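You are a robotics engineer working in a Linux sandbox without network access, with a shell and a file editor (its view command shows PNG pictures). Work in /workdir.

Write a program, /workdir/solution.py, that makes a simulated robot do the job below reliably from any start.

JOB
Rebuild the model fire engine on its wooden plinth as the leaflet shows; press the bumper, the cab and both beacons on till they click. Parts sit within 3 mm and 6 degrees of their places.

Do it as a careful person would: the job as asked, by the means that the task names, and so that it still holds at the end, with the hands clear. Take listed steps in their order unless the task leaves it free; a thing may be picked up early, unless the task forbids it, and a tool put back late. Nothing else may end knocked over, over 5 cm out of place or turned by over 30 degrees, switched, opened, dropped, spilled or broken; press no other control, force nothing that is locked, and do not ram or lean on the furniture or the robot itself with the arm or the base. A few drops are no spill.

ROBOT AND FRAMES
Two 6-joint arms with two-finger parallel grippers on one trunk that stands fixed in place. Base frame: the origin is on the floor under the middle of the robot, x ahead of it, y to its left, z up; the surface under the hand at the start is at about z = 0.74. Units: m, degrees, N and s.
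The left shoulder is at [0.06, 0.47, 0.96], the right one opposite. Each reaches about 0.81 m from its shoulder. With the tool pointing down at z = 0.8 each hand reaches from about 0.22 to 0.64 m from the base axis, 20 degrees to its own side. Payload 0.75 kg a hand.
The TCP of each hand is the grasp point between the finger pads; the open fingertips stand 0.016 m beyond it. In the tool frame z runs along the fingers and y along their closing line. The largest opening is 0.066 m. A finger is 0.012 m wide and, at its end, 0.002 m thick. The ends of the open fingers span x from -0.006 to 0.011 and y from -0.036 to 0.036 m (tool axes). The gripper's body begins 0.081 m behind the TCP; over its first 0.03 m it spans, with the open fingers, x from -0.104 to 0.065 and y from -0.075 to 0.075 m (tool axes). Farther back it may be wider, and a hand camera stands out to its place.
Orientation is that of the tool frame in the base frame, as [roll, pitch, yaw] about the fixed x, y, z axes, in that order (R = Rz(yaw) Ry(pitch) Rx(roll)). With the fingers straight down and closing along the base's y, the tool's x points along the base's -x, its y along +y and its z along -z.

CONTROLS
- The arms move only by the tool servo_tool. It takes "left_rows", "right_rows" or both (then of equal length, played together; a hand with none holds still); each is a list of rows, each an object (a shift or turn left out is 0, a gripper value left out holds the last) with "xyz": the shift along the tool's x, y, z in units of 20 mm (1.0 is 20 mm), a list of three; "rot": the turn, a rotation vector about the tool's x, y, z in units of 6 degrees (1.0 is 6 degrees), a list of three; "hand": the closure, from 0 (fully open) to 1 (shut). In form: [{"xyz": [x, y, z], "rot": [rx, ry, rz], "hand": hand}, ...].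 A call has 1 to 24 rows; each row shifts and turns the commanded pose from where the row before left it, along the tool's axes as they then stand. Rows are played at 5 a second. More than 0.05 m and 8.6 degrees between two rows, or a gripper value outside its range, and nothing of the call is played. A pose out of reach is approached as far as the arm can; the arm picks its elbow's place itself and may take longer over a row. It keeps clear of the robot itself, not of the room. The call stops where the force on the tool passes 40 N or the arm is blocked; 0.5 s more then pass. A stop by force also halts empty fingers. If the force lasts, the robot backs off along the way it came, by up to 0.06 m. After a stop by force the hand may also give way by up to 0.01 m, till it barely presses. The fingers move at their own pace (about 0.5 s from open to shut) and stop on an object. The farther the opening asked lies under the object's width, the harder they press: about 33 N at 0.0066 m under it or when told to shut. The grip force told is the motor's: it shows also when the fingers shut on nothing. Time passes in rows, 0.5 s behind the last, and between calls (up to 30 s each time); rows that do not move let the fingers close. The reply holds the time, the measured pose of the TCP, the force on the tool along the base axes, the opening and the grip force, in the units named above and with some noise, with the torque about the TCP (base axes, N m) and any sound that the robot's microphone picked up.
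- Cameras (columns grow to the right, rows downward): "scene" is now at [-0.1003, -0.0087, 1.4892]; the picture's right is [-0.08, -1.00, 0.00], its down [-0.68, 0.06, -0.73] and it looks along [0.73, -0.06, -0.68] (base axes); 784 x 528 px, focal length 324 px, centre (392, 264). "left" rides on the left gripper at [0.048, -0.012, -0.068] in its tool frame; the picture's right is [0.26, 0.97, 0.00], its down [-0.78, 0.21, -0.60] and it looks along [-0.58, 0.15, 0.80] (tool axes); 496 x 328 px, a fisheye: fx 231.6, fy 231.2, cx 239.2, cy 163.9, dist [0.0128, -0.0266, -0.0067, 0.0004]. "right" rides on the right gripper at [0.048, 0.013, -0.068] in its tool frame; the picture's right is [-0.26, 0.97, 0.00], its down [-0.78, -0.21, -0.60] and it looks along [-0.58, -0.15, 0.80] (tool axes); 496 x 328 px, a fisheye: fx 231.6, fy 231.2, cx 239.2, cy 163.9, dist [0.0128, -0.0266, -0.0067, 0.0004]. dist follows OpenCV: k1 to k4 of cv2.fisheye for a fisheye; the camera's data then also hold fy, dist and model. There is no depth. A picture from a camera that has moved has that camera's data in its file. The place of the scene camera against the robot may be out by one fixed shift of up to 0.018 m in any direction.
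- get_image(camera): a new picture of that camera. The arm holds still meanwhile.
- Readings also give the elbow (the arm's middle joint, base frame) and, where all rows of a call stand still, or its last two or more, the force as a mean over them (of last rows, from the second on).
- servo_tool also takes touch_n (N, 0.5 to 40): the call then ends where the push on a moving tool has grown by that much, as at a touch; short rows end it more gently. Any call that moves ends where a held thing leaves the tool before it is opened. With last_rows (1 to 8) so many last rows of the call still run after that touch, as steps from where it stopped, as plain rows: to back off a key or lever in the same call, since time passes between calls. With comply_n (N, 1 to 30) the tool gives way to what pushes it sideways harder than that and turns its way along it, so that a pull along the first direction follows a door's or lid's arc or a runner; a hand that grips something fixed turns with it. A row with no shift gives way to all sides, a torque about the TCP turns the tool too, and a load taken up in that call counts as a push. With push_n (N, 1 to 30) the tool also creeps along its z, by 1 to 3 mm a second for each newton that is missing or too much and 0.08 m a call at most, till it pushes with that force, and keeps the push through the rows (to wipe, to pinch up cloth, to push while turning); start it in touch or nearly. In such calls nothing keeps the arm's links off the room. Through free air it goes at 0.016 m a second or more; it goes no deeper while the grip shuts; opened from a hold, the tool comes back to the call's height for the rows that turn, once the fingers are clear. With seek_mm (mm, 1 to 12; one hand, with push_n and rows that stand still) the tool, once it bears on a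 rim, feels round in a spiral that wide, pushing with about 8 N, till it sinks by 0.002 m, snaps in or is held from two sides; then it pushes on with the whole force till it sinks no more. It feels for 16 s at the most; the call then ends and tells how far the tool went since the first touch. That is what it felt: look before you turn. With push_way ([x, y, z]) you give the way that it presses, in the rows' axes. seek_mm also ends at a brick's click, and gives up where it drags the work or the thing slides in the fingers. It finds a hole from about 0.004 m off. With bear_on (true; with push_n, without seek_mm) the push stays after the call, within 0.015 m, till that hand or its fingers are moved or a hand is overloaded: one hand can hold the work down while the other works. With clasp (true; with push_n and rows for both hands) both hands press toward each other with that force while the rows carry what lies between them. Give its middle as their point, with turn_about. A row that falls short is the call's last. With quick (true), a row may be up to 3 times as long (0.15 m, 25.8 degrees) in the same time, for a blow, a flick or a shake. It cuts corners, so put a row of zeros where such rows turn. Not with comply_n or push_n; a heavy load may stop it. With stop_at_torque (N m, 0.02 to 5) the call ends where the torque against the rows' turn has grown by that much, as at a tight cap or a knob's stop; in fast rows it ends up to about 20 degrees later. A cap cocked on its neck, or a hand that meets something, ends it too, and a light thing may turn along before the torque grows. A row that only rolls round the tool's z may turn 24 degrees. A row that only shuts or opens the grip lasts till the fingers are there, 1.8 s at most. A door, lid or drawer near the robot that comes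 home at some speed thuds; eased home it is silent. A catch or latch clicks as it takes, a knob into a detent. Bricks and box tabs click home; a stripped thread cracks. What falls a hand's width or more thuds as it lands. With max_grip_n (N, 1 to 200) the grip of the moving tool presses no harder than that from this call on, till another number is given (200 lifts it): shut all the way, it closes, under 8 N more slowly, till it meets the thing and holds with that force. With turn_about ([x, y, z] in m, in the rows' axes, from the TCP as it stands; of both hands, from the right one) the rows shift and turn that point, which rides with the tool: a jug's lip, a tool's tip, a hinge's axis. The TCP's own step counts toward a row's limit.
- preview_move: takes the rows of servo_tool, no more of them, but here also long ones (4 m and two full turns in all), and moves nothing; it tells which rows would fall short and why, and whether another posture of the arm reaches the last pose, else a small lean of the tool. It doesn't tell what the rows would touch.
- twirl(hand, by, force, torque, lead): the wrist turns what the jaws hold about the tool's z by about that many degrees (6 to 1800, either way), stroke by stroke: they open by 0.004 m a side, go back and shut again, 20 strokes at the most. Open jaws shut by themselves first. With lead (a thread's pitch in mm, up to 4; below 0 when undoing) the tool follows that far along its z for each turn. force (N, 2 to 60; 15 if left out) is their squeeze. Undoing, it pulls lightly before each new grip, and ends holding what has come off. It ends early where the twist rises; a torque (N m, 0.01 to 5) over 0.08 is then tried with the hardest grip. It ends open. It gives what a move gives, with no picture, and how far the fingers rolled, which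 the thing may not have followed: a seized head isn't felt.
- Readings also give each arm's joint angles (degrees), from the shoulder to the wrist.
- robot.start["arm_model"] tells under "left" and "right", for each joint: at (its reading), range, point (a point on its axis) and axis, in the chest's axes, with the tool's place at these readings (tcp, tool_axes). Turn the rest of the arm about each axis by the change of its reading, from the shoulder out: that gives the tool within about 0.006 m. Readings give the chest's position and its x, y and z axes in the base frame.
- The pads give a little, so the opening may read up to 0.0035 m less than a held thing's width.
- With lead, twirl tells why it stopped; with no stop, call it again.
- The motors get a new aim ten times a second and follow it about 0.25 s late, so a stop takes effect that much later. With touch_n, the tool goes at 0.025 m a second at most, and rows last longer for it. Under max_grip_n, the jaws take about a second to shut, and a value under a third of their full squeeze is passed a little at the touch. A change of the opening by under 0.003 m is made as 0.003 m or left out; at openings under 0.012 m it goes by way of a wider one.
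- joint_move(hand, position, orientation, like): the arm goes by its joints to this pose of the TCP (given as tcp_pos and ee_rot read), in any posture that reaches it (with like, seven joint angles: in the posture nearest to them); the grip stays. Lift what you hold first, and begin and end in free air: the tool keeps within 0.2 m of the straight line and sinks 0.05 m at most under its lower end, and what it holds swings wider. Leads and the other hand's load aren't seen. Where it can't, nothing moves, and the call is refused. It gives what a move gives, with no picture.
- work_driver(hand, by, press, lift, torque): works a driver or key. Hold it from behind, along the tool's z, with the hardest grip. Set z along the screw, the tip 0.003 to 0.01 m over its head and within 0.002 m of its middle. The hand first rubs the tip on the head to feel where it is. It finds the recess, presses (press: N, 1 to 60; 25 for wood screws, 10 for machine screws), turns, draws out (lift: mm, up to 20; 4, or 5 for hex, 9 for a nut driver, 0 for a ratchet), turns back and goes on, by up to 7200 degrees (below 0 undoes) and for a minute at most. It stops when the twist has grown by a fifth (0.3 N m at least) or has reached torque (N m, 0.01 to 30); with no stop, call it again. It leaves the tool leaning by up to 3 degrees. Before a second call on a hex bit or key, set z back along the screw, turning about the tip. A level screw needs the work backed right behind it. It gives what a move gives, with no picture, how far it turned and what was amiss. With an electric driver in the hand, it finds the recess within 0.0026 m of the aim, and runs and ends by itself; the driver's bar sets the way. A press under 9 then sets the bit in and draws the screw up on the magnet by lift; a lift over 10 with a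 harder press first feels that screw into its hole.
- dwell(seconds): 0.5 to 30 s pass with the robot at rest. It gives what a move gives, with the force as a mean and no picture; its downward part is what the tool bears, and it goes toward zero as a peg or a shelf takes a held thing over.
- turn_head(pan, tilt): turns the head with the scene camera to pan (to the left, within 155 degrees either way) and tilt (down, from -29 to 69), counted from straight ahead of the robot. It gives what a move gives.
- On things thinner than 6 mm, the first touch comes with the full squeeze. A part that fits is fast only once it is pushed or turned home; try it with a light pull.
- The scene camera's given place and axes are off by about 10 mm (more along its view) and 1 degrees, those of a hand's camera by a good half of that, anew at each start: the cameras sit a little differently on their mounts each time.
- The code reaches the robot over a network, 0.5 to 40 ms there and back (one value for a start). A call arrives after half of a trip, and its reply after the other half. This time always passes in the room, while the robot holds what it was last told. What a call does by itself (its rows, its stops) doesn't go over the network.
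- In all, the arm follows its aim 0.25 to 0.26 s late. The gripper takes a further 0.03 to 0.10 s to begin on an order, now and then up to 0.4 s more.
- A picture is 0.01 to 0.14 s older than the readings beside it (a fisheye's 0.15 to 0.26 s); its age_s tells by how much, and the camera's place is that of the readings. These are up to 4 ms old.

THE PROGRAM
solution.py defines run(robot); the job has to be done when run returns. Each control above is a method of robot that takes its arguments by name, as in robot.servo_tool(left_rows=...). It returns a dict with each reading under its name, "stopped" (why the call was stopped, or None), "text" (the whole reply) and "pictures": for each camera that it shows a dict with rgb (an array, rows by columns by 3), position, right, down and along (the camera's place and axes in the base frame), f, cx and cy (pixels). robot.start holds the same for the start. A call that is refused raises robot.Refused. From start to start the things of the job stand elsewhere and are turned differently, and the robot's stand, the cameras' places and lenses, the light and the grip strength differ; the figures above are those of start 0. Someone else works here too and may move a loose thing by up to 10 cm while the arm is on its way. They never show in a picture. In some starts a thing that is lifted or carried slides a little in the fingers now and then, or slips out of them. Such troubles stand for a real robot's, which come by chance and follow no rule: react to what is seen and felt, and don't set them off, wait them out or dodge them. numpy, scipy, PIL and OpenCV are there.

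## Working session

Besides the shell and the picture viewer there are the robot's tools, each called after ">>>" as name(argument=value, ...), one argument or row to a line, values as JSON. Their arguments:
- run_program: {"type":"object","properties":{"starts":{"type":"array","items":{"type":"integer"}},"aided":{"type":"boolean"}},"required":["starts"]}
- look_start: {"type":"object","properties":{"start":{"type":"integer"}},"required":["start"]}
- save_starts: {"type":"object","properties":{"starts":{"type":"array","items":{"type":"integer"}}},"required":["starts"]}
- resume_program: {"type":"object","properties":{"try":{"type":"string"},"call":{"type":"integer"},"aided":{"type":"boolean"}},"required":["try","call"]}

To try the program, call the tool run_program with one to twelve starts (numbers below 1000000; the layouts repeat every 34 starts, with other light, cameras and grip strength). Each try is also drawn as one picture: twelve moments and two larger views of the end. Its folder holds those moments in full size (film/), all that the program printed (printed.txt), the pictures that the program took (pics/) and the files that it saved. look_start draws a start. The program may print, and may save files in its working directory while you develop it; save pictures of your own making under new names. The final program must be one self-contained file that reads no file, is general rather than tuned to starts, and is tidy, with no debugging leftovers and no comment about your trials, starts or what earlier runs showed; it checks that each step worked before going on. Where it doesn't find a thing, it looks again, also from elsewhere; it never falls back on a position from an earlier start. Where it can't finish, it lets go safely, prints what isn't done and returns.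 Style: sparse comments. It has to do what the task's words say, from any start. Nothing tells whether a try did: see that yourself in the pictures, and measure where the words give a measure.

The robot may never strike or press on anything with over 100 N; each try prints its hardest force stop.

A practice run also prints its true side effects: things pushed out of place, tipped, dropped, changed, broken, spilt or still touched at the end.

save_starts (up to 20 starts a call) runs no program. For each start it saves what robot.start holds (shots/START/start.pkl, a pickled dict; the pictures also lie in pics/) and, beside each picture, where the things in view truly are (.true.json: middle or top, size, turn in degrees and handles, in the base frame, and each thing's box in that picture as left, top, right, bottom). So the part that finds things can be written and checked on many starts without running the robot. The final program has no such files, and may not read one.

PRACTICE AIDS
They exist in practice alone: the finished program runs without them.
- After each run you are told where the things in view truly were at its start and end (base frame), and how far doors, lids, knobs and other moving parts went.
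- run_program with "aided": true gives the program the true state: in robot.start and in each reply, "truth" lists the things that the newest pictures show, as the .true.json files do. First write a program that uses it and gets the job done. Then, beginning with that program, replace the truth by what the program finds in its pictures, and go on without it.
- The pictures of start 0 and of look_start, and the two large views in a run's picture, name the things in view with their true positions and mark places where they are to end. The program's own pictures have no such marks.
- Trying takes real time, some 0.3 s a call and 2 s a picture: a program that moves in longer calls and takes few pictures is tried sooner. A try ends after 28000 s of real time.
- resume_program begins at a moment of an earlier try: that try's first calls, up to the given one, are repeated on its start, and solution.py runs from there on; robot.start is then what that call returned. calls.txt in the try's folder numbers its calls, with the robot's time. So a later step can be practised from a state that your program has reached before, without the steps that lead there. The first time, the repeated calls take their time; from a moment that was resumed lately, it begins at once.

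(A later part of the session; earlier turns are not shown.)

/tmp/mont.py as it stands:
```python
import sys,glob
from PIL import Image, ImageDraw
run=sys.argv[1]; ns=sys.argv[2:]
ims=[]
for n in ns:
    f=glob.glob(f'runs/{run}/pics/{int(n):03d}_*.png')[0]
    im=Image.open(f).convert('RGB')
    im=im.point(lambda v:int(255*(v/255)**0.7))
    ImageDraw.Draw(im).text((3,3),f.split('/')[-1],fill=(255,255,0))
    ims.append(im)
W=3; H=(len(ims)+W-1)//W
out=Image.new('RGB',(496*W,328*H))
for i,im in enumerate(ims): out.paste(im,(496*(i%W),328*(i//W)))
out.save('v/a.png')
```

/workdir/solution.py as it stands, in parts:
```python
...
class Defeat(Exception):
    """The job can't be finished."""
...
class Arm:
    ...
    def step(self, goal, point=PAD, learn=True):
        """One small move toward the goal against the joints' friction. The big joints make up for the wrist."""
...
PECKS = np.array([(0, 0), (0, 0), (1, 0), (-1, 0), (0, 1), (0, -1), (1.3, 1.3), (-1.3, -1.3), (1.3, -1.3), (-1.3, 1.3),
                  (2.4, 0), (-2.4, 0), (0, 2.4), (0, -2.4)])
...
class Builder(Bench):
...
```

```bash
cd /workdir && cat src/i_plan.py; cat src/e_load.py; grep -n -i "bell\|panel\|siren\|bumper" src/b_qkit.py
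```

```text
# Choosing hands, grasps and places to regrip

DETOUR = 5.0


class Plan:
    """One transfer: the part is taken at 'spin' of its pose and set down at 'goal', its seat or a spot on the mat."""

    def __init__(self, cost, arm, grasp, width, opening, spin=np.eye(4), goal=None, final=False):
        self.cost, self.arm, self.grasp, self.width, self.opening = cost, arm, grasp, width, opening
        self.spin, self.goal, self.final = spin, goal, final


def backed(tool, by):
    """The tool drawn up and off what lies between its fingers."""
    return pose(tool[:3, 3] + by * unit(UP - tool[2, 1] * tool[:3, 1]), tool[:3, :3])


def hold_strains(arm, tools):
    steep = (tools[..., 2, 2] < -0.5) & (np.abs(tools[..., 2, 1]) < 0.5)
    strains = np.full(steep.shape, np.inf)
    if steep.any():
        tools = tools[steep]
        glance = np.arccos(0.58 * tools[:, 2, 0] - 0.81 * tools[:, 2, 2]) / DEG
        strains[steep] = ((arm.strain(tools) + arm.strain(tools + pose(UP * 35) - np.eye(4))) / 2
                          + (np.maximum(glance - 50, 0) / 20) ** 2)
    return strains


def crowding(scene, thing, T, grasp, opening, least):
    """A cost for how near the hand comes to other things on its way down to this grasp."""
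    tool, gap = T @ grasp, np.inf
    for dz in (0, 10, 24, 50):
        hand = backed(tool, dz)
        gap = min(gap, scene.hand_gap(hand, opening, [thing], 5) - min(dz / 10, 2))
        if gap < least or dz < 20 and min(gap_between(BODY, hand, thing.shape, T, 8) - 4, *(
                gap_between(FINGER, F, thing.shape, T, 8) for F in finger_poses(hand, opening))) < min(least, 0.8):
            return np.inf
    return 0.3 * max(3 - gap, 0) ** 2


def best_opening(scene, thing, T, grasp, width, margin=None):
    """The cost of the room that the hand has at this grasp, and how wide to open. Setting down needs only a margin."""
    found = (np.inf, OPEN)
    if scene.gap(BODY, T @ grasp, [thing], 5) < 4 + min(margin or 0, 0):
        return found
    for penalty, opening, least in [(0, width + 5, margin)] if margin else [
            (0, max(width + 16, 32), 1.2), (0.7, width + 8, 1.0), (2, width + 5, 0.4)]:
        if penalty < found[0] and opening < OPEN + 8:
            opening = min(opening, OPEN)
            found = min(found, (penalty + crowding(scene, thing, T, grasp, opening, least), opening))
    return found


def cheapest(costs, check, effort):
    """The index with the least cost once check(index) has added its (cost, opening), that cost and that opening."""
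    costs, openings = costs.copy(), {}
    while len(openings) < effort and costs.min() < np.inf:
        index = np.unravel_index(costs.argmin(), costs.shape)
        if index in openings:
            return index, costs[index], openings[index]
        extra, openings[index] = check(*index)
        costs[index] += extra
    return None


def free_spots(scene, thing, count):
    """Places on the mat with room around them, well apart."""
    spots = np.array([(x, y, 5) for x in range(-120, 121, 20) for y in range(-380, 381, 20)], float)
    room = (BOARD + 25 - np.abs(spots[:, :2])).min(1)
    for other in scene.things[1:]:
        if other is not thing:
            room = np.minimum(room, other.shape.distance(apply(inv(other.T), spots), 80))
    chosen = []
    for k in range(count):
        chosen.append(spots[(room - k % 2 * 0.4 * np.abs(spots[:, 1] - scene.midline)).argmax()])
        room = np.where(np.linalg.norm(spots - chosen[-1], axis=1) < 200 / count ** 0.5, -1e3, room)
    return chosen


def lay(shape, up, spots, fold=1):
    """Poses on the mat, at each spot and turned all ways, in which this direction of the shape points up."""
    height = shape.middle @ up - (shape.corners @ up).min()
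    poses = [pose([*spot[:2], height], rz(yaw) @ tilt_to(up)) @ pose(-shape.middle)
             for spot in spots for yaw in np.arange(0, 360 / fold, 20) * DEG]
    return [T for T in poses if (np.abs(apply(T, shape.corners)[:, :2]) < BOARD - 5).all()]


def reachable_seat(arms, scene, thing, seat):
    """The seat, tipped toward the robot if no hand can hold the part there upright."""
    kind = thing.kind
    for tip in (0, 4, 8, 12):
        T = nudge(seat, np.array([0, 0, 0.2 * tip, 0, -tip * DEG, 0]))
        costs = np.array([hold_strains(arm, (T @ kind.spins)[:, None] @ kind.grasps) for arm in arms])
        if cheapest(costs, lambda a, s, g: best_opening(
                scene, thing, T @ kind.spins[s], kind.grasps[g], kind.widths[g], 0.2), 300):
            return T
    return None


def unwanted(arms, grasps, T, shunned):
    """A cost for grasps that are like those that have failed on this part."""
    costs = np.zeros((len(arms), len(grasps)))
    for arm, tool in shunned:
        costs[arms.index(arm)] += 3.0 * (np.abs(T @ grasps - tool)[:, :3, :3].max((1, 2)) < 0.3)
    return costs


@functools.cache
def turning_grasps(kind, up):
    """Grasps on a toppled part, their widths, and the cost of the best way to turn it over without meeting the mat."""
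    grasps, widths, poor = kind.slanted(np.array(up))
    costs = np.full(len(grasps), np.inf)
    for _, held, cost in kind.turnings(np.array(up))[1:]:
        axes, heights = held @ grasps[:, :3, :3], grasps[:, :3, 3] @ held - (kind.shape.corners @ held).min()
        axes[:, 1] = -np.abs(axes[:, 1])
        gaps = heights + np.minimum((axes @ FINGER.corners.T).min(1) + axes[:, 1] * (widths + 5) / 2,
                                    (axes @ BODY.corners.T).min(1) - 4)
        total = cost + 2 * (1 + axes[:, 2]) + 0.3 * np.maximum(4 - gaps, 0) ** 2
        costs = np.where(gaps > -0.5, np.minimum(costs, total), costs)
    return grasps, widths, poor + costs


def plan_fetch(arms, scene, thing, shunned=()):
    """A hold by which a toppled part can be turned over, else a slanted one that brings it nearer; or None."""
    up = upper_side(thing.T)
    for phase in range(-1 if up[2] < 1 else 0, 12):
        grasps, widths, costs = turning_grasps(thing.kind, tuple(up)) if phase < 0 else thing.kind.slanted(up, phase)
        costs = costs + unwanted(arms, grasps, thing.T, shunned) + [hold_strains(arm, thing.T @ grasps) for arm in arms]
        if found := cheapest(costs, lambda a, g: best_opening(scene, thing, thing.T, grasps[g], widths[g]), 12000):
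            (a, g), cost, opening = found
            return Plan(cost, arms[a], grasps[g], widths[g], opening)
    return None


def plan_laying(arms, scene, holder):
    """Where to lay the held part so that it comes to lie better than it did, or at least no worse; or None."""
    load, grasp = holder.load, inv(holder.load.place)
    kind, spots = load.thing.kind, free_spots(scene, load.thing, 12)
    ways = [(up, T, cost) for up, held, cost in kind.turnings(upper_side(load.origin))
            for T in lay(kind.shape, held, spots)]
    ups, poses, costs = (np.array(column) for column in zip(*ways))

    def check(i):
        gap = scene.hand_gap(poses[i] @ grasp, load.width + 5, [load.thing], 4)
        if gap < -1.5 or scene.gap(kind.shape, raised(poses[i], 4), [load.thing, scene.board]) < 10:
            return np.inf, OPEN
        onward = 0
        if ups[i, 2] < 1:
            grasps, _, turning = turning_grasps(kind, tuple(ups[i]))
            T = pose(poses[i, :3, 3], tilt_to(poses[i, :3, :3] @ ups[i]) @ poses[i, :3, :3])
            onward = min(*((turning + hold_strains(arm, T @ grasps)).min() for arm in arms), 50) / 2
        return 0.3 * (4 - gap) ** 2 + onward, OPEN

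    tools = poses @ grasp
    costs = costs + holder.strain(tools, 0.3) + holder.strain(tools + pose(UP * 35) - np.eye(4), 0)
    found = cheapest(costs, check, 9000)
    return found and Plan(found[1], holder, grasp, load.width, OPEN, goal=poses[found[0]])


def touches(spot):
    """Tool poses from all round whose closed fingertips touch this spot, and the point of the tool that does."""
    ways = [rz(toward) @ ry(np.pi - lean) @ rz(spin) for toward in np.arange(-80, 81, 20) * DEG
            for lean in np.arange(0, 50, 6) * DEG for spin in np.arange(0, 360, 15) * DEG]
    tips = np.array([(3.9 - np.clip(50 * R[2, 0], -5, 5), -np.clip(50 * R[2, 1], -1.5, 1.5), 16) for R in ways])
    return np.array([pose(spot, R) @ pose(-tip) for R, tip in zip(ways, tips)]), tips


def touch_strains(arm, tools):
    return arm.strain(tools, 2) + arm.strain(tools + pose(UP * 25) - np.eye(4), 2)


def plan_transfer(arms, scene, thing, seat, shunned=(), holder=None, direct=True, spots=6):
    """The first transfer of the easiest way to bring an upright part to its seat, or None.

    Every hold starts with its strain as its cost, and is checked for room only when the best way uses it.
    """
    kind, openings = thing.kind, {}
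    if upper_side(holder.load.origin if holder else thing.T)[2] < 1:
        return None
    stops = [thing.T, seat] + lay(thing.shape, UP, free_spots(scene, thing, spots), len(kind.spins))
    grasps, widths, ranks = kind.grasps, kind.widths, kind.ranks
    if holder:
        grasps = np.r_[grasps, [inv(holder.load.place)]]
        widths, ranks = np.r_[widths, holder.load.width], np.r_[ranks, 0]
    costs = np.array([[hold_strains(arm, (T @ kind.spins)[:, None] @ grasps) for arm in arms] for T in stops])
    costs[1] += 0.5 * costs[1] + 0.5 * ranks
    costs[0] += 0.3 * ranks + np.stack([unwanted(arms, grasps, thing.T @ spin, shunned) for spin in kind.spins], 1)
    costs[2:] *= 0.6
    if holder:
        hold = (0, arms.index(holder), 0, len(grasps) - 1)
        costs[0], costs[hold], openings[hold] = np.inf, 0, OPEN
    best = costs.min(2)
    while len(openings) < 900:
        first, second = ((best[end] + best[1:]).reshape(len(stops) - 1, -1) for end in (0, 1))
        total = first.min(1) + np.r_[0 if direct else np.inf, second[1:].min(1) + DETOUR]
        k = int(total.argmin())
        if total[k] == np.inf:
            break
        (a, g), (b, h) = (divmod(int(leg[k].argmin()), len(grasps)) for leg in (first, second))
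        holds = [(0, a, g), (k + 1, a, g)] + [(1, b, h), (k + 1, b, h)] * bool(k)
        holds = [(stop, i, int(costs[stop, i, :, j].argmin()), j) for stop, i, j in holds]
        unchecked = sorted(hold for hold in holds if hold not in openings)
        if not unchecked:
            return Plan(total[k], arms[a], grasps[g], widths[g], openings[holds[0]],
                        kind.spins[holds[0][2]], stops[k + 1] @ kind.spins[holds[1][2]], k == 0)
        stop, _, spin, g = hold = unchecked[0]
        T = stops[stop] @ kind.spins[spin]
        if stop > 1 and scene.gap(thing.shape, T, [thing, scene.board], 8) < 7:
            costs[stop] = np.inf
        else:
            margins = (-3, -0.5) if holder and g == len(grasps) - 1 else (None, 0.2)
            extra, openings[hold] = best_opening(scene, thing, T, grasps[g], widths[g], margins[stop == 1])
            costs[hold] += extra
        best[stop] = costs[stop].min(1)
    if spots < 24 and best[0].min() < np.inf:
        return plan_transfer(arms, scene, thing, seat, shunned, holder, direct, 24)
    return None


def texture(pic):
    """At each pixel, the run of the edge there and the slope of the brightness."""
    g = np.log(blur(pic.rgb, 0.8) + 20)
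    gx, gy = (cv2.Sobel(g, cv2.CV_32F, *d, scale=1 / 8) for d in ((1, 0), (0, 1)))
    xx, yy, xy = (gx * gx).sum(2), (gy * gy).sum(2), (gx * gy).sum(2)
    norm = xx + yy + 0.03 ** 2
    slopes = [d.sum(2) * np.sqrt(norm / 3) for d in (gx, gy)]
    return np.dstack([xx - yy, 2 * xy, *slopes]) * (pic.free / norm)[..., None]


class Load:
    """A part in a hand, and how it looked when it was gripped. Its pictures are seen from the tool's frame."""

    def __init__(self, thing, place, width, pic):
        self.thing, self.place, self.width, self.origin = thing, place, width, thing.T
        marks, cover = texture(pic), pic.covered(thing.shape.solids, place)
        marks[~grown(cover, -2), 2:] = 0
        camera = inv(place) @ pic.T
        eye, spots = camera[:3, 3], np.argwhere(grown(cover, 1) & (np.linalg.norm(marks[..., :2], axis=2) > 0.25))
        rim = thing.shape.outline(eye, 400)[0][:, :3] - eye
        apart, nearest = KDTree(unit(rim)).query(rays := pic.ray(pic.pixels[tuple(spots.T)]) @ camera[:3, :3].T)
        # Gleams wander over a glossy face, so its edges count for more.
        some = np.concatenate([i[thinned(len(i), count)] for i, count in (
            (np.flatnonzero(apart < 0.012), 300), (np.flatnonzero(apart >= 0.012), 100))])
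        depths = thing.shape.cast(eye, rays[some])[0]
        depths = np.where(np.isfinite(depths), depths, np.linalg.norm(rim[nearest[some]], axis=1))
        self.points, self.marks = eye + rays[some] * depths[:, None], marks[tuple(spots[some].T)]

    def match(self, pic, image, places):
        uv = pic.project(self.points @ np.swapaxes(places[:, :3, :3], 1, 2) + places[:, None, :3, 3])
        marks = self.marks * pic.shows(pic.project(apply(self.place, self.points)))[:, None]
        return (sample(image, uv) * marks).sum((1, 2)) / max((self.marks ** 2).sum(), 40)

    def follow(self, pic, down):
        """Finds the part anew; it may have slid or swung between the pads."""
        image, shape, view = texture(pic), self.thing.shape, [(pic, np.eye(4), [])]
        down, swing = unit(down * [1, 0, 1]), min(1 / shape.radius, 4 * DEG)
        axes = np.array([np.cross([0, 1, 0], down), down])

        def moved(place, moves):
            T = np.tile(np.eye(4), (len(moves), 1, 1))
            T[:, :3, :3] = Rotation.from_rotvec(moves[:, 2:] * [0, swing, 0]).as_matrix()
            T[:, :3, 3] = PAD + moves[:, :2] @ axes
            return T @ pose(-PAD) @ place

        def costs(places):
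            T = places @ inv(self.place)
            aside, slid = axes @ (T[:, :3, :3] @ PAD + T[:, :3, 3] - PAD).T
            angle = np.abs(np.arctan2(T[:, 0, 2], T[:, 0, 0]))
            cost = (0.02 * np.abs(aside) + np.maximum(0.006 * slid, -0.02 * slid)
                    + 0.006 * angle / swing + 0.03 * np.sqrt(angle / DEG))
            return (cost + 0.02) * np.minimum(aside ** 2 + slid ** 2 / 2 + (angle / swing) ** 2, 1)

        coarse = np.array(list(itertools.product(range(-9, 10), range(-9, 13), range(-7, 8))))
        near = np.array(list(itertools.product(np.arange(-2, 3) / 4, repeat=3)))
        places = moved(self.place, coarse)
        soft, guesses = blur(image, 1.2), [self.place]
        merits = np.concatenate([self.match(pic, soft, some) for some in np.array_split(places, 20)])
        merits = merits - 0.5 * costs(places)
        for _ in range(6):
            around = moved(places[merits.argmax()], 1.5 * near)
            guesses.append(around[(self.match(pic, image, around) - costs(around)).argmax()])
            merits[np.abs(coarse - coarse[merits.argmax()]).max(1) < 2] = -np.inf
        loose = spread(np.array([2, 0.2, 2]), np.array([0.3, 4, 0.3]))
        guesses.append(fit_shape(shape, self.place, view, loose, (10, 7, 5, 3, 2))[0])
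        fits = [fit_shape(shape, guess, view, spread(np.array([0.3, 0.2, 0.2]), 0.5), (3, 2)) for guess in guesses]
        matches = np.array([self.match(pic, image, moved(guess, near)).max() for guess in guesses])
        far = np.array([np.linalg.norm(apply(guess - self.place, shape.middle)) > 2 for guess in guesses])
        shares = np.array([fit[2] for fit in fits])
        k = np.argmax(matches + 0.4 * shares - costs(np.array(guesses)) - far * (matches < 0.4))
        note("   follow", k, "match %.2f/%.2f share %.2f/%.2f" % (matches[k], matches[0], fits[k][2], fits[0][2]))
        self.place = fits[k][0]
37:def bumper_solids():
43:def panel_solids():
48:def siren_solids():
53:def bell_solids():
219:BUMPER = Kind("bumper", bumper_solids(), [("x", 22.6, [(0.2, 0, 9), (0.2, 0, 10.5)])], press=(-1.5, 0, 11),
223:PANEL = Kind("panel", panel_solids(), [("y", 39.4, [(0, 0, 13)]), ("x", 8.4, [(0, 0, 13)])],
225:SIREN = Kind("siren", siren_solids(), [("y", 11.6, [(-1, 0, 12), (-2.5, 0, 14)]), ("x", 15, [(0.6, 0, 11)])],
227:BELL = Kind("bell", bell_solids(), [("y", 10.6, [(0, 0, 11)])], ROUND, [6.4])
247:    ("bumper", BUMPER, "chassis", (-164.4, 0, 31)),
248:    ("headlight panel", PANEL, "bumper", (6.3, 0, 10.9)),
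249:    ("siren", SIREN, "bumper", (0.1, -30.2, 10.9)),
250:    ("bell", BELL, "bumper", (0.8, 30.2, 10.9)),
```

```bash
cd /workdir && sed -n 30,62p src/b_qkit.py; sed -n 140,275p src/b_qkit.py; cat > src/y_stop.py <<'E'

STOP_AFTER='bell'
_finish=Builder.finish
def finish(self,step,*a):
    _finish(self,step,*a)
    if step[0]==STOP_AFTER: raise Defeat('stop')
Builder.finish=finish
_peck=Builder.peck
def peck(self,arm,step,twist):
    global PECKS
    keep=PECKS; PECKS=keep[:5] if step[0]==STOP_AFTER else keep
    try: return _peck(self,arm,step,twist)
    except Trouble:
        if step[0]==STOP_AFTER: raise Defeat('pecks')
        raise
    finally: PECKS=keep
Builder.peck=peck
E
cp solution.py /tmp/solution_047.py; ./mk.sh x_log y_stop
```

```text
    return [(WOOD, plinth), block(RED, (-40.3, 171), 38.8, (35.5, 64), GREY), block(GREY, (-72, -39), 28, (32, 48.2)),
            block(BLACK, (-150, -71), 28, (32, 36)), block(BLACK, (-172.5, -152.5), 24, (27, 31)),
            block(GREY, (170, 182.4), 36.5, (34, 36)), peg(130.2, 0, 64, 4.65, 7.8),
            *sides((RED, mudguard), lathe(BLACK, (128, 0, 36), ((17.5, 28), (17.5, 39.4)), 1, 24),
                   lathe(BLACK, (-106, 0, 36), ((17.5, 30.4), (17.5, 39.1)), 1, 24), *(pin(*p) for p in pins))]


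def bumper_solids():
    return [prism(MIRROR, ((-11.1, 0.01), (-8.3, 38.1), (11.5, 38.1)), (0, 10.9)),
            block(CREAM, (-5.6, 0.9), 21, (10, 11.1)), peg(0.7, -30.2, 10.9, 1.8, 5.7), *sides(hole(0.9, 14)),
            *(pin(x, y, 10.9, 2.1, 6.4) for x, y in ((6.3, 9.1), (6.3, -9.1), (0.8, 30.2)))]


def panel_solids():
    return [block(RED, 4.1, 19.7, (0, 19.7), CHROME), block(CHROME, (-4.4, -3), 5, (3.9, 16.4)),
            *sides(block(CHROME, (-4.6, -3), (6.9, 19.5), (8.2, 15.6)), hole(0, 9.1, 2.3))]


def siren_solids():
    return [block(MIRROR, (-5.2, 6.4), 5.8, (0, 7)), lathe(RED, (0, 0, 13.3), ((4, -7.5), (5, -6)), 0),
            lathe(MIRROR, (0, 0, 13.3), ((5.7, -6.1), (5.7, -0.6), (3.3, 6.3), (0.6, 8)), 0), hole(0.6, 0, 2.3)]


def bell_solids():
    return [lathe(BRASS, (0, 0, 0), rings) for rings in (((6.4, 0), (6.4, 1.9), (5.4, 4.3)),
            ((5.4, 3.3), (5.4, 9.8), (4, 13.4)), ((1.5, 12.4), (1.5, 16.7)))]


def interior_solids():
    wheel = apply(pose((-10.7, -11.1, 26.2), ry(0.8)), lathe(CREAM, (0, 0, 0), ((6.2, -0.6), (6.2, 0.6)))[1])
    return [block(BLACK, (-21.5, -16.2), 20.6, (0, 24.4)), block(BLACK, (-21.4, -4), 20.5, (0, 3.9)),
            block(SEAT, (-5.1, 18.2), 21.8, (0, 12.5)), block(SEAT, (15.2, 21.1), 21.6, (11.5, 33.6)), (CREAM, wheel)]

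    'mouths' are the heights over its seat at which it has to find its way over other parts and onto its pins,
    and 'play' is how far it may be off there. 'press' is where to press it till it clicks, 'tail' where to hold it down
    so that it can't tip, and 'weak' lists grips that are only good for fetching it.
    """

    def __init__(self, name, solids, grips, symmetry=1, mouths=(7.3,), play=1.3, press=None, tail=None,
                 mistakes=(), weak=()):
        self.name, self.shape, self.mouths, self.play = name, Shape(solids), mouths, play
        self.press, self.tail, self.mistakes, self.small = press, tail, mistakes, self.shape.radius < 15
        self.spins = np.array([pose(R=rz(2 * np.pi * k / symmetry)) for k in range(symmetry)])
        paints = np.concatenate(self.shape.paints)
        self.round, self.paints = symmetry == ROUND, np.unique(np.where(paints == MIRROR, CHROME, paints))
        faces = [np.eye(3), rx(np.pi), ry(np.pi / 2), rx(np.pi / 2), rx(-np.pi / 2), ry(-np.pi / 2)]
        self.rests = [R for R in faces[:{1: 6, 2: 4}.get(symmetry, 3)]
                      if np.abs(R[2]) @ self.shape.size < 3.5 * (np.abs(R[:2]) @ self.shape.size).min()]
        self.grips, self.weak = [(axis, width, at) for axis, width, points in grips for at in points], weak
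        grasps = [(T, width, rank) for rank, (axis, width, at) in enumerate(self.grips) for T in fan(at, axis)]
        self.grasps, self.widths, self.ranks = (np.array(column) for column in zip(*grasps))

    def grips_lying(self, up):
        """The grips that there are when 'up' (in the part's axes) points up, as (closing line, width, point, cost)."""
        grips = [(np.eye(3)["xy".index(axis)], width, np.array(at), cost)
                 for some, cost in ((self.grips, 0), (self.weak, 2)) for axis, width, at in some]
        if up[2] > 0:
            return grips
        size, top = self.shape.size, self.shape.middle @ up + max(self.shape.size @ np.abs(up) / 2 - 6, 0)
        grips += [(line, line @ size, self.shape.middle + share * size * np.cross(line, up), 1.5 + 6 * abs(share))
                  for line in np.eye(3) for share in (0, -0.15, 0.15, -0.3, 0.3) if line @ size < 62]
        return [(line, width, at + up * (top + 1.5 - at @ up), cost)
                for line, width, at, cost in grips if line @ up == 0]

    def slanted(self, up, phase=None):
        """Grasps on a part with this side up, their widths and how poor they are. Each phase gives other slants."""
        spun, grasps = self.round and up[2] > 0, []
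        shift = ((phase or 0) * np.sqrt([2, 3, 5]) + 0.5) % 1 - 0.5
        rolls, yaws = 8 * (np.arange(-3, 4) + shift[0]), 12 * ((np.arange(15) if spun else np.arange(-3, 4)) + shift[1])
        slants = [(0, 0)] if phase is None else itertools.product(rolls, yaws)
        drops = (-1.5, 0, 1.5, 3)
        for (roll, yaw), (face, width, at, cost), drop in itertools.product(slants, self.grips_lying(up), drops):
            askew, face = (0, rz(yaw * DEG) @ face) if spun else (yaw, face)
            level = np.stack([np.cross(face, up), face, up], 1)
            frame = level @ rz(askew * DEG) @ rx(roll * DEG) @ ry(7.5 * shift[2] * DEG)
            line, point, reach = frame[:, 1], at - up * drop, 0.9 * width + 4
            depths, _, normals = zip(*(self.shape.cast(point - way * reach, way[None]) for way in (line, -line)))
            (a, b), facing = np.ravel(depths), np.abs(np.vstack(normals) @ np.c_[line, face])
            if (facing > [0.75, 0.85]).all() and 2 * reach - a - b > 0.8 * width:
                point, width = point + line * (a - b) / 2, 2 * reach - a - b
            elif max(abs(roll), abs(askew)) > 13:
                continue
            elif cost:
                cost += 3
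            cost += (roll / 12) ** 2 + (askew / 18) ** 2 + 0.1 * abs(drop) + 6 * (width < 5)
            grasps.append((pose(point, frame) @ FAN, width + 0.2 * abs(askew), cost))
        fans, widths, costs = zip(*grasps)
        return np.concatenate(fans), np.repeat(widths, len(FAN)), np.repeat(costs, len(FAN))

    def turnings(self, up):
        """Ways to let go of a part that lay with this side up, as (what is up after, what is up in the hand, cost)."""
        ways = [(up, up, 60.0)]
        for goal in (R[2].round() for R in self.rests if up[2] < 1 and R[2, 2] > -0.5 and abs(R[2] @ up) < 0.5):
            brink = np.arctan2(np.abs(up) @ self.shape.size, np.abs(goal) @ self.shape.size)
            ways += [(goal, np.cos(tilt) * goal + np.sin(tilt) * up, 20 * (goal[2] < 1) + 12 * (tilt / brink) ** 3)
                     for tilt in np.arange(brink - 3 * DEG, -2 * DEG, -3 * DEG)]
        return ways

    def aligned(self, A, B):
        """Of the poses that the part's symmetry makes equal to A, the one that is turned most like B."""
        return min(A @ self.spins, key=lambda T: np.linalg.norm(offset(T, B)[3:]))

    def differ(self, A, B):
        """Whether two poses are more than a small error apart."""
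        return (np.linalg.norm(offset(self.aligned(A, B), B)[3:]) > 25 * DEG
                or np.linalg.norm(apply(A - B, self.shape.middle)) > 5)


CHASSIS = Kind("chassis", chassis_solids(), [("y", 110, [(0, 0, 10)])])
CHASSIS.rests = CHASSIS.rests[:1]
BEACON = Kind("beacon", beacon_solids(), [("y", 11.4, [(0, 0, 6.5), (0, 0, 8.5)])], ROUND, [6.7], press=(0, 0, 13.9))
INTERIOR = Kind("interior", interior_solids(), [("x", 42.6, [(0, 0, 20)]), ("y", 43.2, [(18, 0, 25)])])
BUMPER = Kind("bumper", bumper_solids(), [("x", 22.6, [(0.2, 0, 9), (0.2, 0, 10.5)])], press=(-1.5, 0, 11),
              weak=[("y", 22.4, (6.3, 0, 13))] + [
                  (axis, width, (0.8, y, z)) for y in (-30.2, 30.2)
                  for axis, width, z in (("x", 21, 8.5), ("x", 3.6, 13), ("y", 3.6, 13))])
PANEL = Kind("panel", panel_solids(), [("y", 39.4, [(0, 0, 13)]), ("x", 8.4, [(0, 0, 13)])],
             mouths=[6.4], mistakes=[pose(R=rz(np.pi))])
SIREN = Kind("siren", siren_solids(), [("y", 11.6, [(-1, 0, 12), (-2.5, 0, 14)]), ("x", 15, [(0.6, 0, 11)])],
             mouths=[5.7], play=0.7, mistakes=[pose(R=rz(k * np.pi / 4)) for k in range(1, 8)])
BELL = Kind("bell", bell_solids(), [("y", 10.6, [(0, 0, 11)])], ROUND, [6.4])
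CAB = Kind("cab", cab_solids(), [("y", 57.4, [(5, 0, 40), (5, 0, 46)])], press=(0, 0, 53.7), mouths=[34, 7.3])
COVER = Kind("cover", cover_solids(), [("y", 32, [(0, 0, 17), (0, 0, 22)]), ("x", 25.8, [(0, 0, 17)])], 2)
CRADLE = Kind("cradle", cradle_solids(), [("y", 31.6, [(0, 0, 24), (0, 0, 31)]), ("x", 11.8, [(0, 0, 18)])], 2)
LADDER = Kind("ladder", ladder_solids(), [("y", 15, [(0, 0, 9), (15, 0, 9), (-15, 0, 9)])], 2,
              mistakes=[pose((8.1, 0, 0)), pose((-8.1, 0, 0))],
              weak=[("y", 15, (x, 0, 10.5)) for x in (-40, -25, 25, 40)])
LOCKER = Kind("locker", locker_solids(), [("y", 15.8, [(0, 0, 7.5), (12, 0, 9), (-12, 0, 9)])], 2,
              weak=[("y", 15.8, (x, 0, 9)) for x in (-36, 36)])
TURRET = Kind("turret", turret_solids(), [("y", 21.2, [(0, 0, 16), (0, 0, 20)])], 4, [7.8], play=0.7,
              mistakes=[pose(R=rz(k * np.pi / 6)) for k in (1, 2)])
MAIN_BOOM = Kind("main boom", main_boom_solids(), [("y", 15.8, [(0, 0, 7), (20, 0, 8), (-20, 0, 8)])],
                 mouths=[12.3, 7.6], weak=[("y", 15.8, (x, 0, 8)) for x in (-60, 60)])
BASKET_BOOM = Kind("basket boom", basket_boom_solids(), [("y", 13.8, [(-20, 0, 6.5), (0, 0, 7.5), (-40, 0, 7.5)])],
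                   tail=(-80, 0, 11.8), weak=[("y", 13.8, (x, 0, 7.5)) for x in (-75, 50)])
BASKET = Kind("basket", basket_solids(), [("y", 36, [(0, 0, 15), (0, 0, 20)]), ("x", 23.8, [(0, 0, 17)])], 2, [6.8],
              play=0.7)

# What goes where, in the leaflet's order: name, kind, the thing that carries it, its seat on that.
STEPS = [
    ("bumper", BUMPER, "chassis", (-164.4, 0, 31)),
    ("headlight panel", PANEL, "bumper", (6.3, 0, 10.9)),
    ("siren", SIREN, "bumper", (0.1, -30.2, 10.9)),
    ("bell", BELL, "bumper", (0.8, 30.2, 10.9)),
    ("interior", INTERIOR, "chassis", (-121.7, 0, 36)),
    ("cab", CAB, "chassis", (-113, 0, 36)),
    ("left beacon", BEACON, "cab", (-9.8, -16.1, 53.7)),
    ("right beacon", BEACON, "cab", (-9.8, 16.1, 53.7)),
    ("engine cover", COVER, "chassis", (-57, 0, 48.2)),
    ("cradle", CRADLE, "chassis", (-26, 0, 64)),
    ("ladder", LADDER, "chassis", (40, 28, 64)),
    ("locker", LOCKER, "chassis", (40, -28, 64)),
    ("turret", TURRET, "chassis", (130.2, 0, 64)),
    ("main boom", MAIN_BOOM, "chassis", (45.1, 0, 89.6)),
    ("basket boom", BASKET_BOOM, "main boom", (16.7, 0, 14.6)),
    ("basket", BASKET, "basket boom", (100.9, 0, 2.8)),
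]
PARTS = [kind for _, kind, *_ in STEPS]

# The leaflet's stand, the wall beside the table, and the robot's own foot (in the base frame).
SHEET = np.array([137, 211, 269.0])
EASEL = Shape([(WHITE, np.array([(x, s * SHEET[1], z)
                                 for x, z in ((0, 0), SHEET[::2], (176, 0)) for s in (1, -1)]))], 4)
WALL = Shape([block(WHITE, (-500, 700), (-650, -555), (-8, 600))], 8)
HEADROOM = Shape([block(WHITE, 190, 55, (-150, 35))], 8)  # over the model's top, for whatever has fallen onto it
FOOT = Shape([block(BLACK, (-200, 182), 620, (700, 836))], 8)

# The gripper in its tool frame; a finger's y counts outward from its pad.
FINGER = Shape([
```

>>> run_program(
  starts=[229],
  aided=true,
)

```text
start 229: the program ran to its end; ended at 647 s after 502 calls; force stops 0; side effects: none; picture: runs/048_start229/film.png
truly, at the start (base frame, m): fire engine chassis middle [0.504, -0.144, 0.784], turned -91.0 degrees; headlight panel middle [0.597, 0.2, 0.757], turned 133.0 degrees; brass bell middle [0.478, 0.171, 0.756], turned -22.0 degrees; siren middle [0.477, 0.075, 0.758], turned 154.0 degrees; cab interior middle [0.311, 0.139, 0.765], turned -46.0 degrees; engine cover middle [0.356, 0.065, 0.761], turned 34.0 degrees; tool locker middle [0.581, -0.483, 0.755], turned -22.0 degrees; yellow ladder middle [0.549, -0.395, 0.755], turned 14.0 degrees; boom cradle middle [0.392, -0.013, 0.767], turned 174.0 degrees; boom turret middle [0.439, -0.545, 0.764], turned -31.0 degrees; main boom middle [0.394, -0.147, 0.758], turned -89.0 degrees; basket boom middle [0.338, -0.143, 0.754], turned -100.0 degrees; rescue basket middle [0.33, -0.319, 0.76], turned 141.0 degrees; front bumper middle [0.596, 0.114, 0.756], turned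 -140.0 degrees; fire engine cab middle [0.503, 0.265, 0.778], turned 175.0 degrees; amber beacon middle [0.362, 0.285, 0.755], turned -67.0 degrees
truly, at the end (base frame, m): fire engine chassis middle [0.505, -0.144, 0.784], turned -91.0 degrees; headlight panel middle [0.508, 0.013, 0.8], turned -90.0 degrees; brass bell middle [0.538, 0.018, 0.799], turned -166.0 degrees; siren middle [0.478, 0.019, 0.8], turned -91.0 degrees; cab interior middle [0.311, 0.139, 0.765], turned -46.0 degrees; engine cover middle [0.357, 0.065, 0.761], turned 34.0 degrees; tool locker middle [0.581, -0.483, 0.755], turned -22.0 degrees; yellow ladder middle [0.549, -0.395, 0.755], turned 14.0 degrees; boom cradle middle [0.392, -0.013, 0.767], turned 174.0 degrees; boom turret middle [0.439, -0.545, 0.764], turned -31.0 degrees; main boom middle [0.394, -0.147, 0.758], turned -89.0 degrees; basket boom middle [0.338, -0.143, 0.754], turned -100.0 degrees; rescue basket middle [0.33, -0.319, 0.76], turned 141.0 degrees; front bumper middle [0.508, 0.02, 0.788], turned -91.0 degrees; fire engine cab middle [0.503, 0.265, 0.778], turned 175.0 degrees; amber beacon middle [0.362, 0.285, 0.755], turned -67.0 degrees
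Stopped: stop. Not done: interior, cab, left beacon, right beacon, engine cover, cradle, ladder, locker, turret, main boom, basket boom, basket.
built 4 calls 502 pictures 68 troubles []
```

```bash
cd /workdir; awk '/CKPT bell/{p=1} p' runs/048_start229/notes.txt | cut -c1-220 | tail -90
```

```text
[360]    gripped 9.1 22.6
[364]    follow 7 match 0.31/0.30 share 0.76/0.68
[364]    held 58 -0.04 0.04 -0.27 0.01 0.71 0.00 0.67
[365]    astray 0.8930952155856133 [0.27 0.04 0.97]
[368]    follow 0 match 0.54/0.54 share 0.73/0.73
[368]    in hand 59 -0.03 0.00 -0.01 0.01 0.02 0.00 width 9.1 TRUTH [ 1.3 -0.5  0.1] yaw 17 tilt 1/0
[381]    locate 60 -0.16 1.38 -0.00 -0.00 -0.00 -0.01 share 0.67 TRUTH [ 1.2 -0.6 -0.1] yaw 17 tilt 0/0
[381]    locate 60 -0.01 0.01 0.00 0.00 -0.00 -0.04 share 0.69 TRUTH [ 1.3 -0.6 -0.1] yaw 12 tilt 0/0
[381]    likeness 1.55 False
[381] CKPT bell
[381] PLAN bell right cost 7.3 width 10.6 opening 32.0 [-121.18  141.5     8.35] -> [103.   163.28  41.98] True [-0.43  0.43 -0.79]
[387]    locate 61 0.16 -0.00 -0.00 -0.00 0.00 0.02 share 0.67 TRUTH [ 1.1 -0.6 -0.1] yaw -178 tilt 0/0
[387]    locate 61 0.13 0.00 0.00 -0.00 0.00 0.01 share 0.67 TRUTH [ 1.  -0.6 -0.1] yaw -172 tilt 0/0
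[387]    likeness 1.48 False
[392]    locate 62 0.08 -0.07 -0.00 0.00 0.00 0.04 share 0.68 TRUTH [ 1.  -0.5 -0.1] yaw -178 tilt 0/0
[401]    gripped 11.799999999999999 23.1
[403]    follow 0 match 0.37/0.37 share 0.61/0.61
[403]    held 63 0.22 0.26 0.15 0.05 -0.06 0.04 0.60
[404]    astray 0.38852510357724107 [-0.25  0.28  0.09]
[409]    follow 7 match 0.46/0.46 share 0.67/0.66
[409]    in hand 64 0.05 -0.01 -0.12 -0.01 0.19 -0.00 width 12.0 TRUTH [-0.1  0.5  2.3] yaw -178 tilt 5/0
[409]    watch chassis -0.24 0.33 -0.00 -0.01 -0.00 0.13
[415]    settle False 6 [ 0.31  1.79 18.23] -> [0.09 1.09 1.91] [-0.31 -0.25  0.82] trim [-0.02 -0.44  0.85 -0.15 -0.48 -0.03]
[417]    follow 0 match 0.50/0.50 share 0.71/0.71
[417]    in hand 65 -0.01 -0.01 -0.00 -0.00 0.00 -0.00 width 12.0 TRUTH [-0.3  0.2  2.4] yaw -178 tilt 4/0
[417]    watch chassis 0.14 0.19 -0.01 -0.01 -0.00 0.16
[418]    down 8.4 [0.83 1.19 9.9 ] [ 0.1  -0.    0.11] [-9.2, -13.6, 4.0]
[419]    down 8.4 [-0.15  0.76  8.3 ] [0.12 0.21 0.06] [12.9, 17.6, -0.9]
[420]    down 8.4 [-0.   -2.19  3.35] [-0.36  0.16  0.02] [15.2, 21.3, -4.1]
[421]    down 8.4 [-0.45  1.73  9.74] [ 0.54 -0.21  0.22] [11.0, 15.4, -6.4]
[422]    down 8.4 [-0.03  1.7  11.09] [ 0.35 -0.36  0.25] [-4.0, -4.3, 1.6]
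[423]    down 8.4 [ 0.48 -0.58  7.24] [-0.21 -0.09  0.01] [-13.2, -20.4, 2.2]
[424]    down 8.4 [0.69 1.48 9.13] [ 0.34 -0.03 -0.03] [-0.5, -2.9, -5.9]
[425]    down 8.4 [0.32 1.25 8.68] [0.37 0.16 0.13] [11.6, 17.0, -6.6]
[426]    down 8.4 [-1.17  1.44  8.94] [ 0.   -0.01  0.02] [-7.9, -11.5, 3.0]
[427]    down 8.4 [-0.62  0.77  8.45] [ 0.05  0.11 -0.11] [-13.0, -20.0, 3.3]
[428]    down 8.4 [0.51 0.79 8.54] [ 0.07  0.02 -0.2 ] [-13.7, -19.1, 3.0]
[429]    down 6.9 [0.11 0.29 8.1 ] [ 0.13  0.12 -0.06] [15.7, 22.8, -5.3]
[430]    down 5.4 [1.39 1.31 8.21] [ 0.63 -0.28 -0.11] [5.8, 7.5, 6.2]
[431]    down 6.9 [ 1.35 -0.56  8.07] [-0.3  -0.24  0.29] [-9.9, -17.0, 5.2]
[432]    down 6.9 [ 1.22 -0.41  8.15] [ 0.   -0.33 -0.19] [2.4, -0.5, 5.3]
[433]    down 6.9 [0.29 1.15 7.77] [-0.13 -0.23  0.7 ] [0.5, 2.1, 6.9]
[434]    down 6.9 [0.68 1.08 7.94] [ 0.35 -0.14 -0.07] [-7.5, -11.6, 6.3]
[435]    down 5.4 [0.5  1.08 7.87] [ 0.3  -0.17  0.15] [5.6, 7.1, 7.9]
[436]    down 3.9 [0.59 1.09 7.86] [ 0.36 -0.14  0.02] [6.0, 8.6, 9.1]
[437]    down 2.4 [1.51 1.16 7.99] [ 0.35 -0.37  0.14] [2.9, 5.7, 10.1]
[444]    settle False 6 [ 1.42  1.15 -2.3 ] -> [-0.76 -0.5  -2.28] [0.06 0.08 0.04] trim [ 0.01  0.01  0.66 -0.06  0.1   0.28]
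[446]    follow 7 match 0.45/0.45 share 0.70/0.69
[446]    in hand 66 0.01 -0.01 -0.15 -0.00 -0.17 -0.00 width 12.0 TRUTH [-0.6 -0.4  2.5] yaw -177 tilt 4/0
[446]    watch chassis 0.32 0.07 -0.00 -0.01 -0.00 0.18
[447]    down 8.4 [-0.68 -0.78  8.34] [ 0.1   0.28 -0.27] [-5.5, -8.6, 6.2]
[448]    down 8.4 [ 0.25 -0.58  8.12] [ 0.05  0.17 -0.32] [-10.5, -15.0, 7.1]
[449]    down 8.4 [ 0.42 -0.5   8.14] [ 0.08  0.06 -0.24] [-8.8, -13.7, 6.5]
[450]    down 8.4 [ 0.63 -0.4   8.14] [-0.05  0.01 -0.06] [-7.8, -11.4, 5.7]
[451]    down 8.4 [ 1.78 -0.4   8.34] [-0.16 -0.13  0.03] [-12.6, -19.8, 4.9]
[452]    down 8.4 [ 1.69 -0.41  8.35] [-0.22 -0.16  0.16] [15.5, 20.3, -4.0]
[453]    down 8.4 [ 1.27 -0.42  8.42] [-0.1  -0.1  -0.11] [10.0, 12.0, -3.8]
[454]    down 8.4 [-0.4   1.35  8.79] [-0.15 -0.21  0.03] [4.5, 6.2, -0.1]
[455]    down 8.4 [-0.66  1.05  8.57] [-0.19 -0.11 -0.07] [4.3, 5.9, 1.6]
[456]    down 8.4 [-0.53  1.06  8.5 ] [-0.24 -0.14  0.17] [-0.2, 2.4, -3.2]
[457]    down 8.4 [-0.16  1.5   8.65] [-0.13 -0.23  0.31] [2.4, 4.7, 5.6]
[458]    down 8.4 [-0.32  1.08  8.53] [-0.23 -0.15  0.26] [12.5, 18.3, -4.1]
[459]    down 8.4 [-0.6   0.2   8.67] [-0.46  0.1   0.18] [-9.7, -14.1, 1.1]
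[460]    down 8.4 [-0.27  0.33  8.75] [0.02 0.03 0.  ] [13.0, 21.4, -3.6]
[461]    down 8.4 [ 1.07 -0.39  8.55] [ 0.11 -0.03 -0.24] [-11.0, -16.8, 6.7]
[462]    down 6.9 [ 1.02 -0.95  8.4 ] [-0.27 -0.05 -0.03] [-4.9, -6.2, 5.9]
[463]    down 5.4 [1.42 0.96 8.32] [ 0.17 -0.46  0.15] [1.8, 3.2, 8.1]
[464]    down 3.9 [1.48 1.06 8.25] [-0.04 -0.77  0.56] [10.6, 15.4, 8.1]
[465]    down 2.4 [1.92 1.18 8.06] [ 0.19 -0.79  0.34] [6.9, 9.7, 9.8]
[470]    follow 7 match 0.48/0.48 share 0.75/0.75
[470]    in hand 67 0.03 -0.00 -0.09 0.00 -0.14 0.00 width 12.0 TRUTH [-0.7 -0.5  1.6] yaw -177 tilt 4/0
[470]    watch chassis 0.20 0.06 -0.00 -0.01 -0.00 0.09
[471]    down 8.4 [ 0.14  0.89 10.46] [-0.28  0.1   0.22] [0.7, 2.7, -0.8]
[472]    down 8.4 [ 1.05 -0.75  8.39] [-0.12  0.11  0.37] [9.1, 14.0, -2.5]
[473]    down 8.4 [ 0.2  -0.05  4.87] [ 0.22  0.14 -0.16] [-1.6, -2.3, 5.3]
[474]    down 8.4 [-0.13 -0.45  4.8 ] [-0.36  0.05  0.26] [1.8, 1.7, -5.4]
[475]    down 8.4 [-0.85 -0.84  4.95] [-0.46  0.05  0.09] [8.4, 10.1, -4.8]
[476]    down 8.4 [-0.27  0.15  6.81] [-0.22  0.11  0.21] [3.4, 4.4, -4.6]
[477]    down 8.4 [0.44 0.31 7.68] [ 0.05 -0.09 -0.22] [11.9, 17.6, -5.7]
[478]    down 6.9 [-0.47 -1.82  4.89] [-0.55  0.04 -0.17] [7.8, 11.6, -2.1]
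[479]    down 5.4 [ 0.57 -0.13  6.01] [-0.26 -0.33  0.22] [7.3, 10.8, -1.6]
[480]    down 6.9 [ 0.33 -0.52  5.45] [-0.18 -0.01  0.27] [12.3, 18.2, -7.3]
[481]    down 5.4 [-0.46 -1.54  3.47] [-0.43 -0.06  0.05] [-1.0, -1.1, -4.5]
[482]    down 3.9 [-0.57 -1.51  3.48] [-0.23  0.01 -0.17] [-6.9, -9.2, 3.0]
[483]    down 2.4 [-0.44 -1.44  1.99] [-0.3  -0.02 -0.04] [-15.1, -21.1, 3.9]
[484]    down 0.9 [ 0.08 -1.05  0.61] [-0.54  0.03 -0.08] [-16.4, -23.1, 5.5]
[485]    down -0.6 [ 0.77 -1.1   0.39] [-0.29 -0.02 -0.03] [11.7, 18.6, -3.1]
[500]    SITS bell 68 0.08 0.01 1.00 -0.01 0.10 -0.00 lead 0.60 there 0.76
[500]    RESULT bell 68 True TRUTH [ 0.8 -1.1  1. ] yaw 179 tilt 0/0
[502] cpu 78 rss 430
```

```bash
cd /workdir && ./py /tmp/mont.py 047_start229 876 882 888 900 907 912 916 919 1162 1165 1168 1172 
```

```text
(no output)
```

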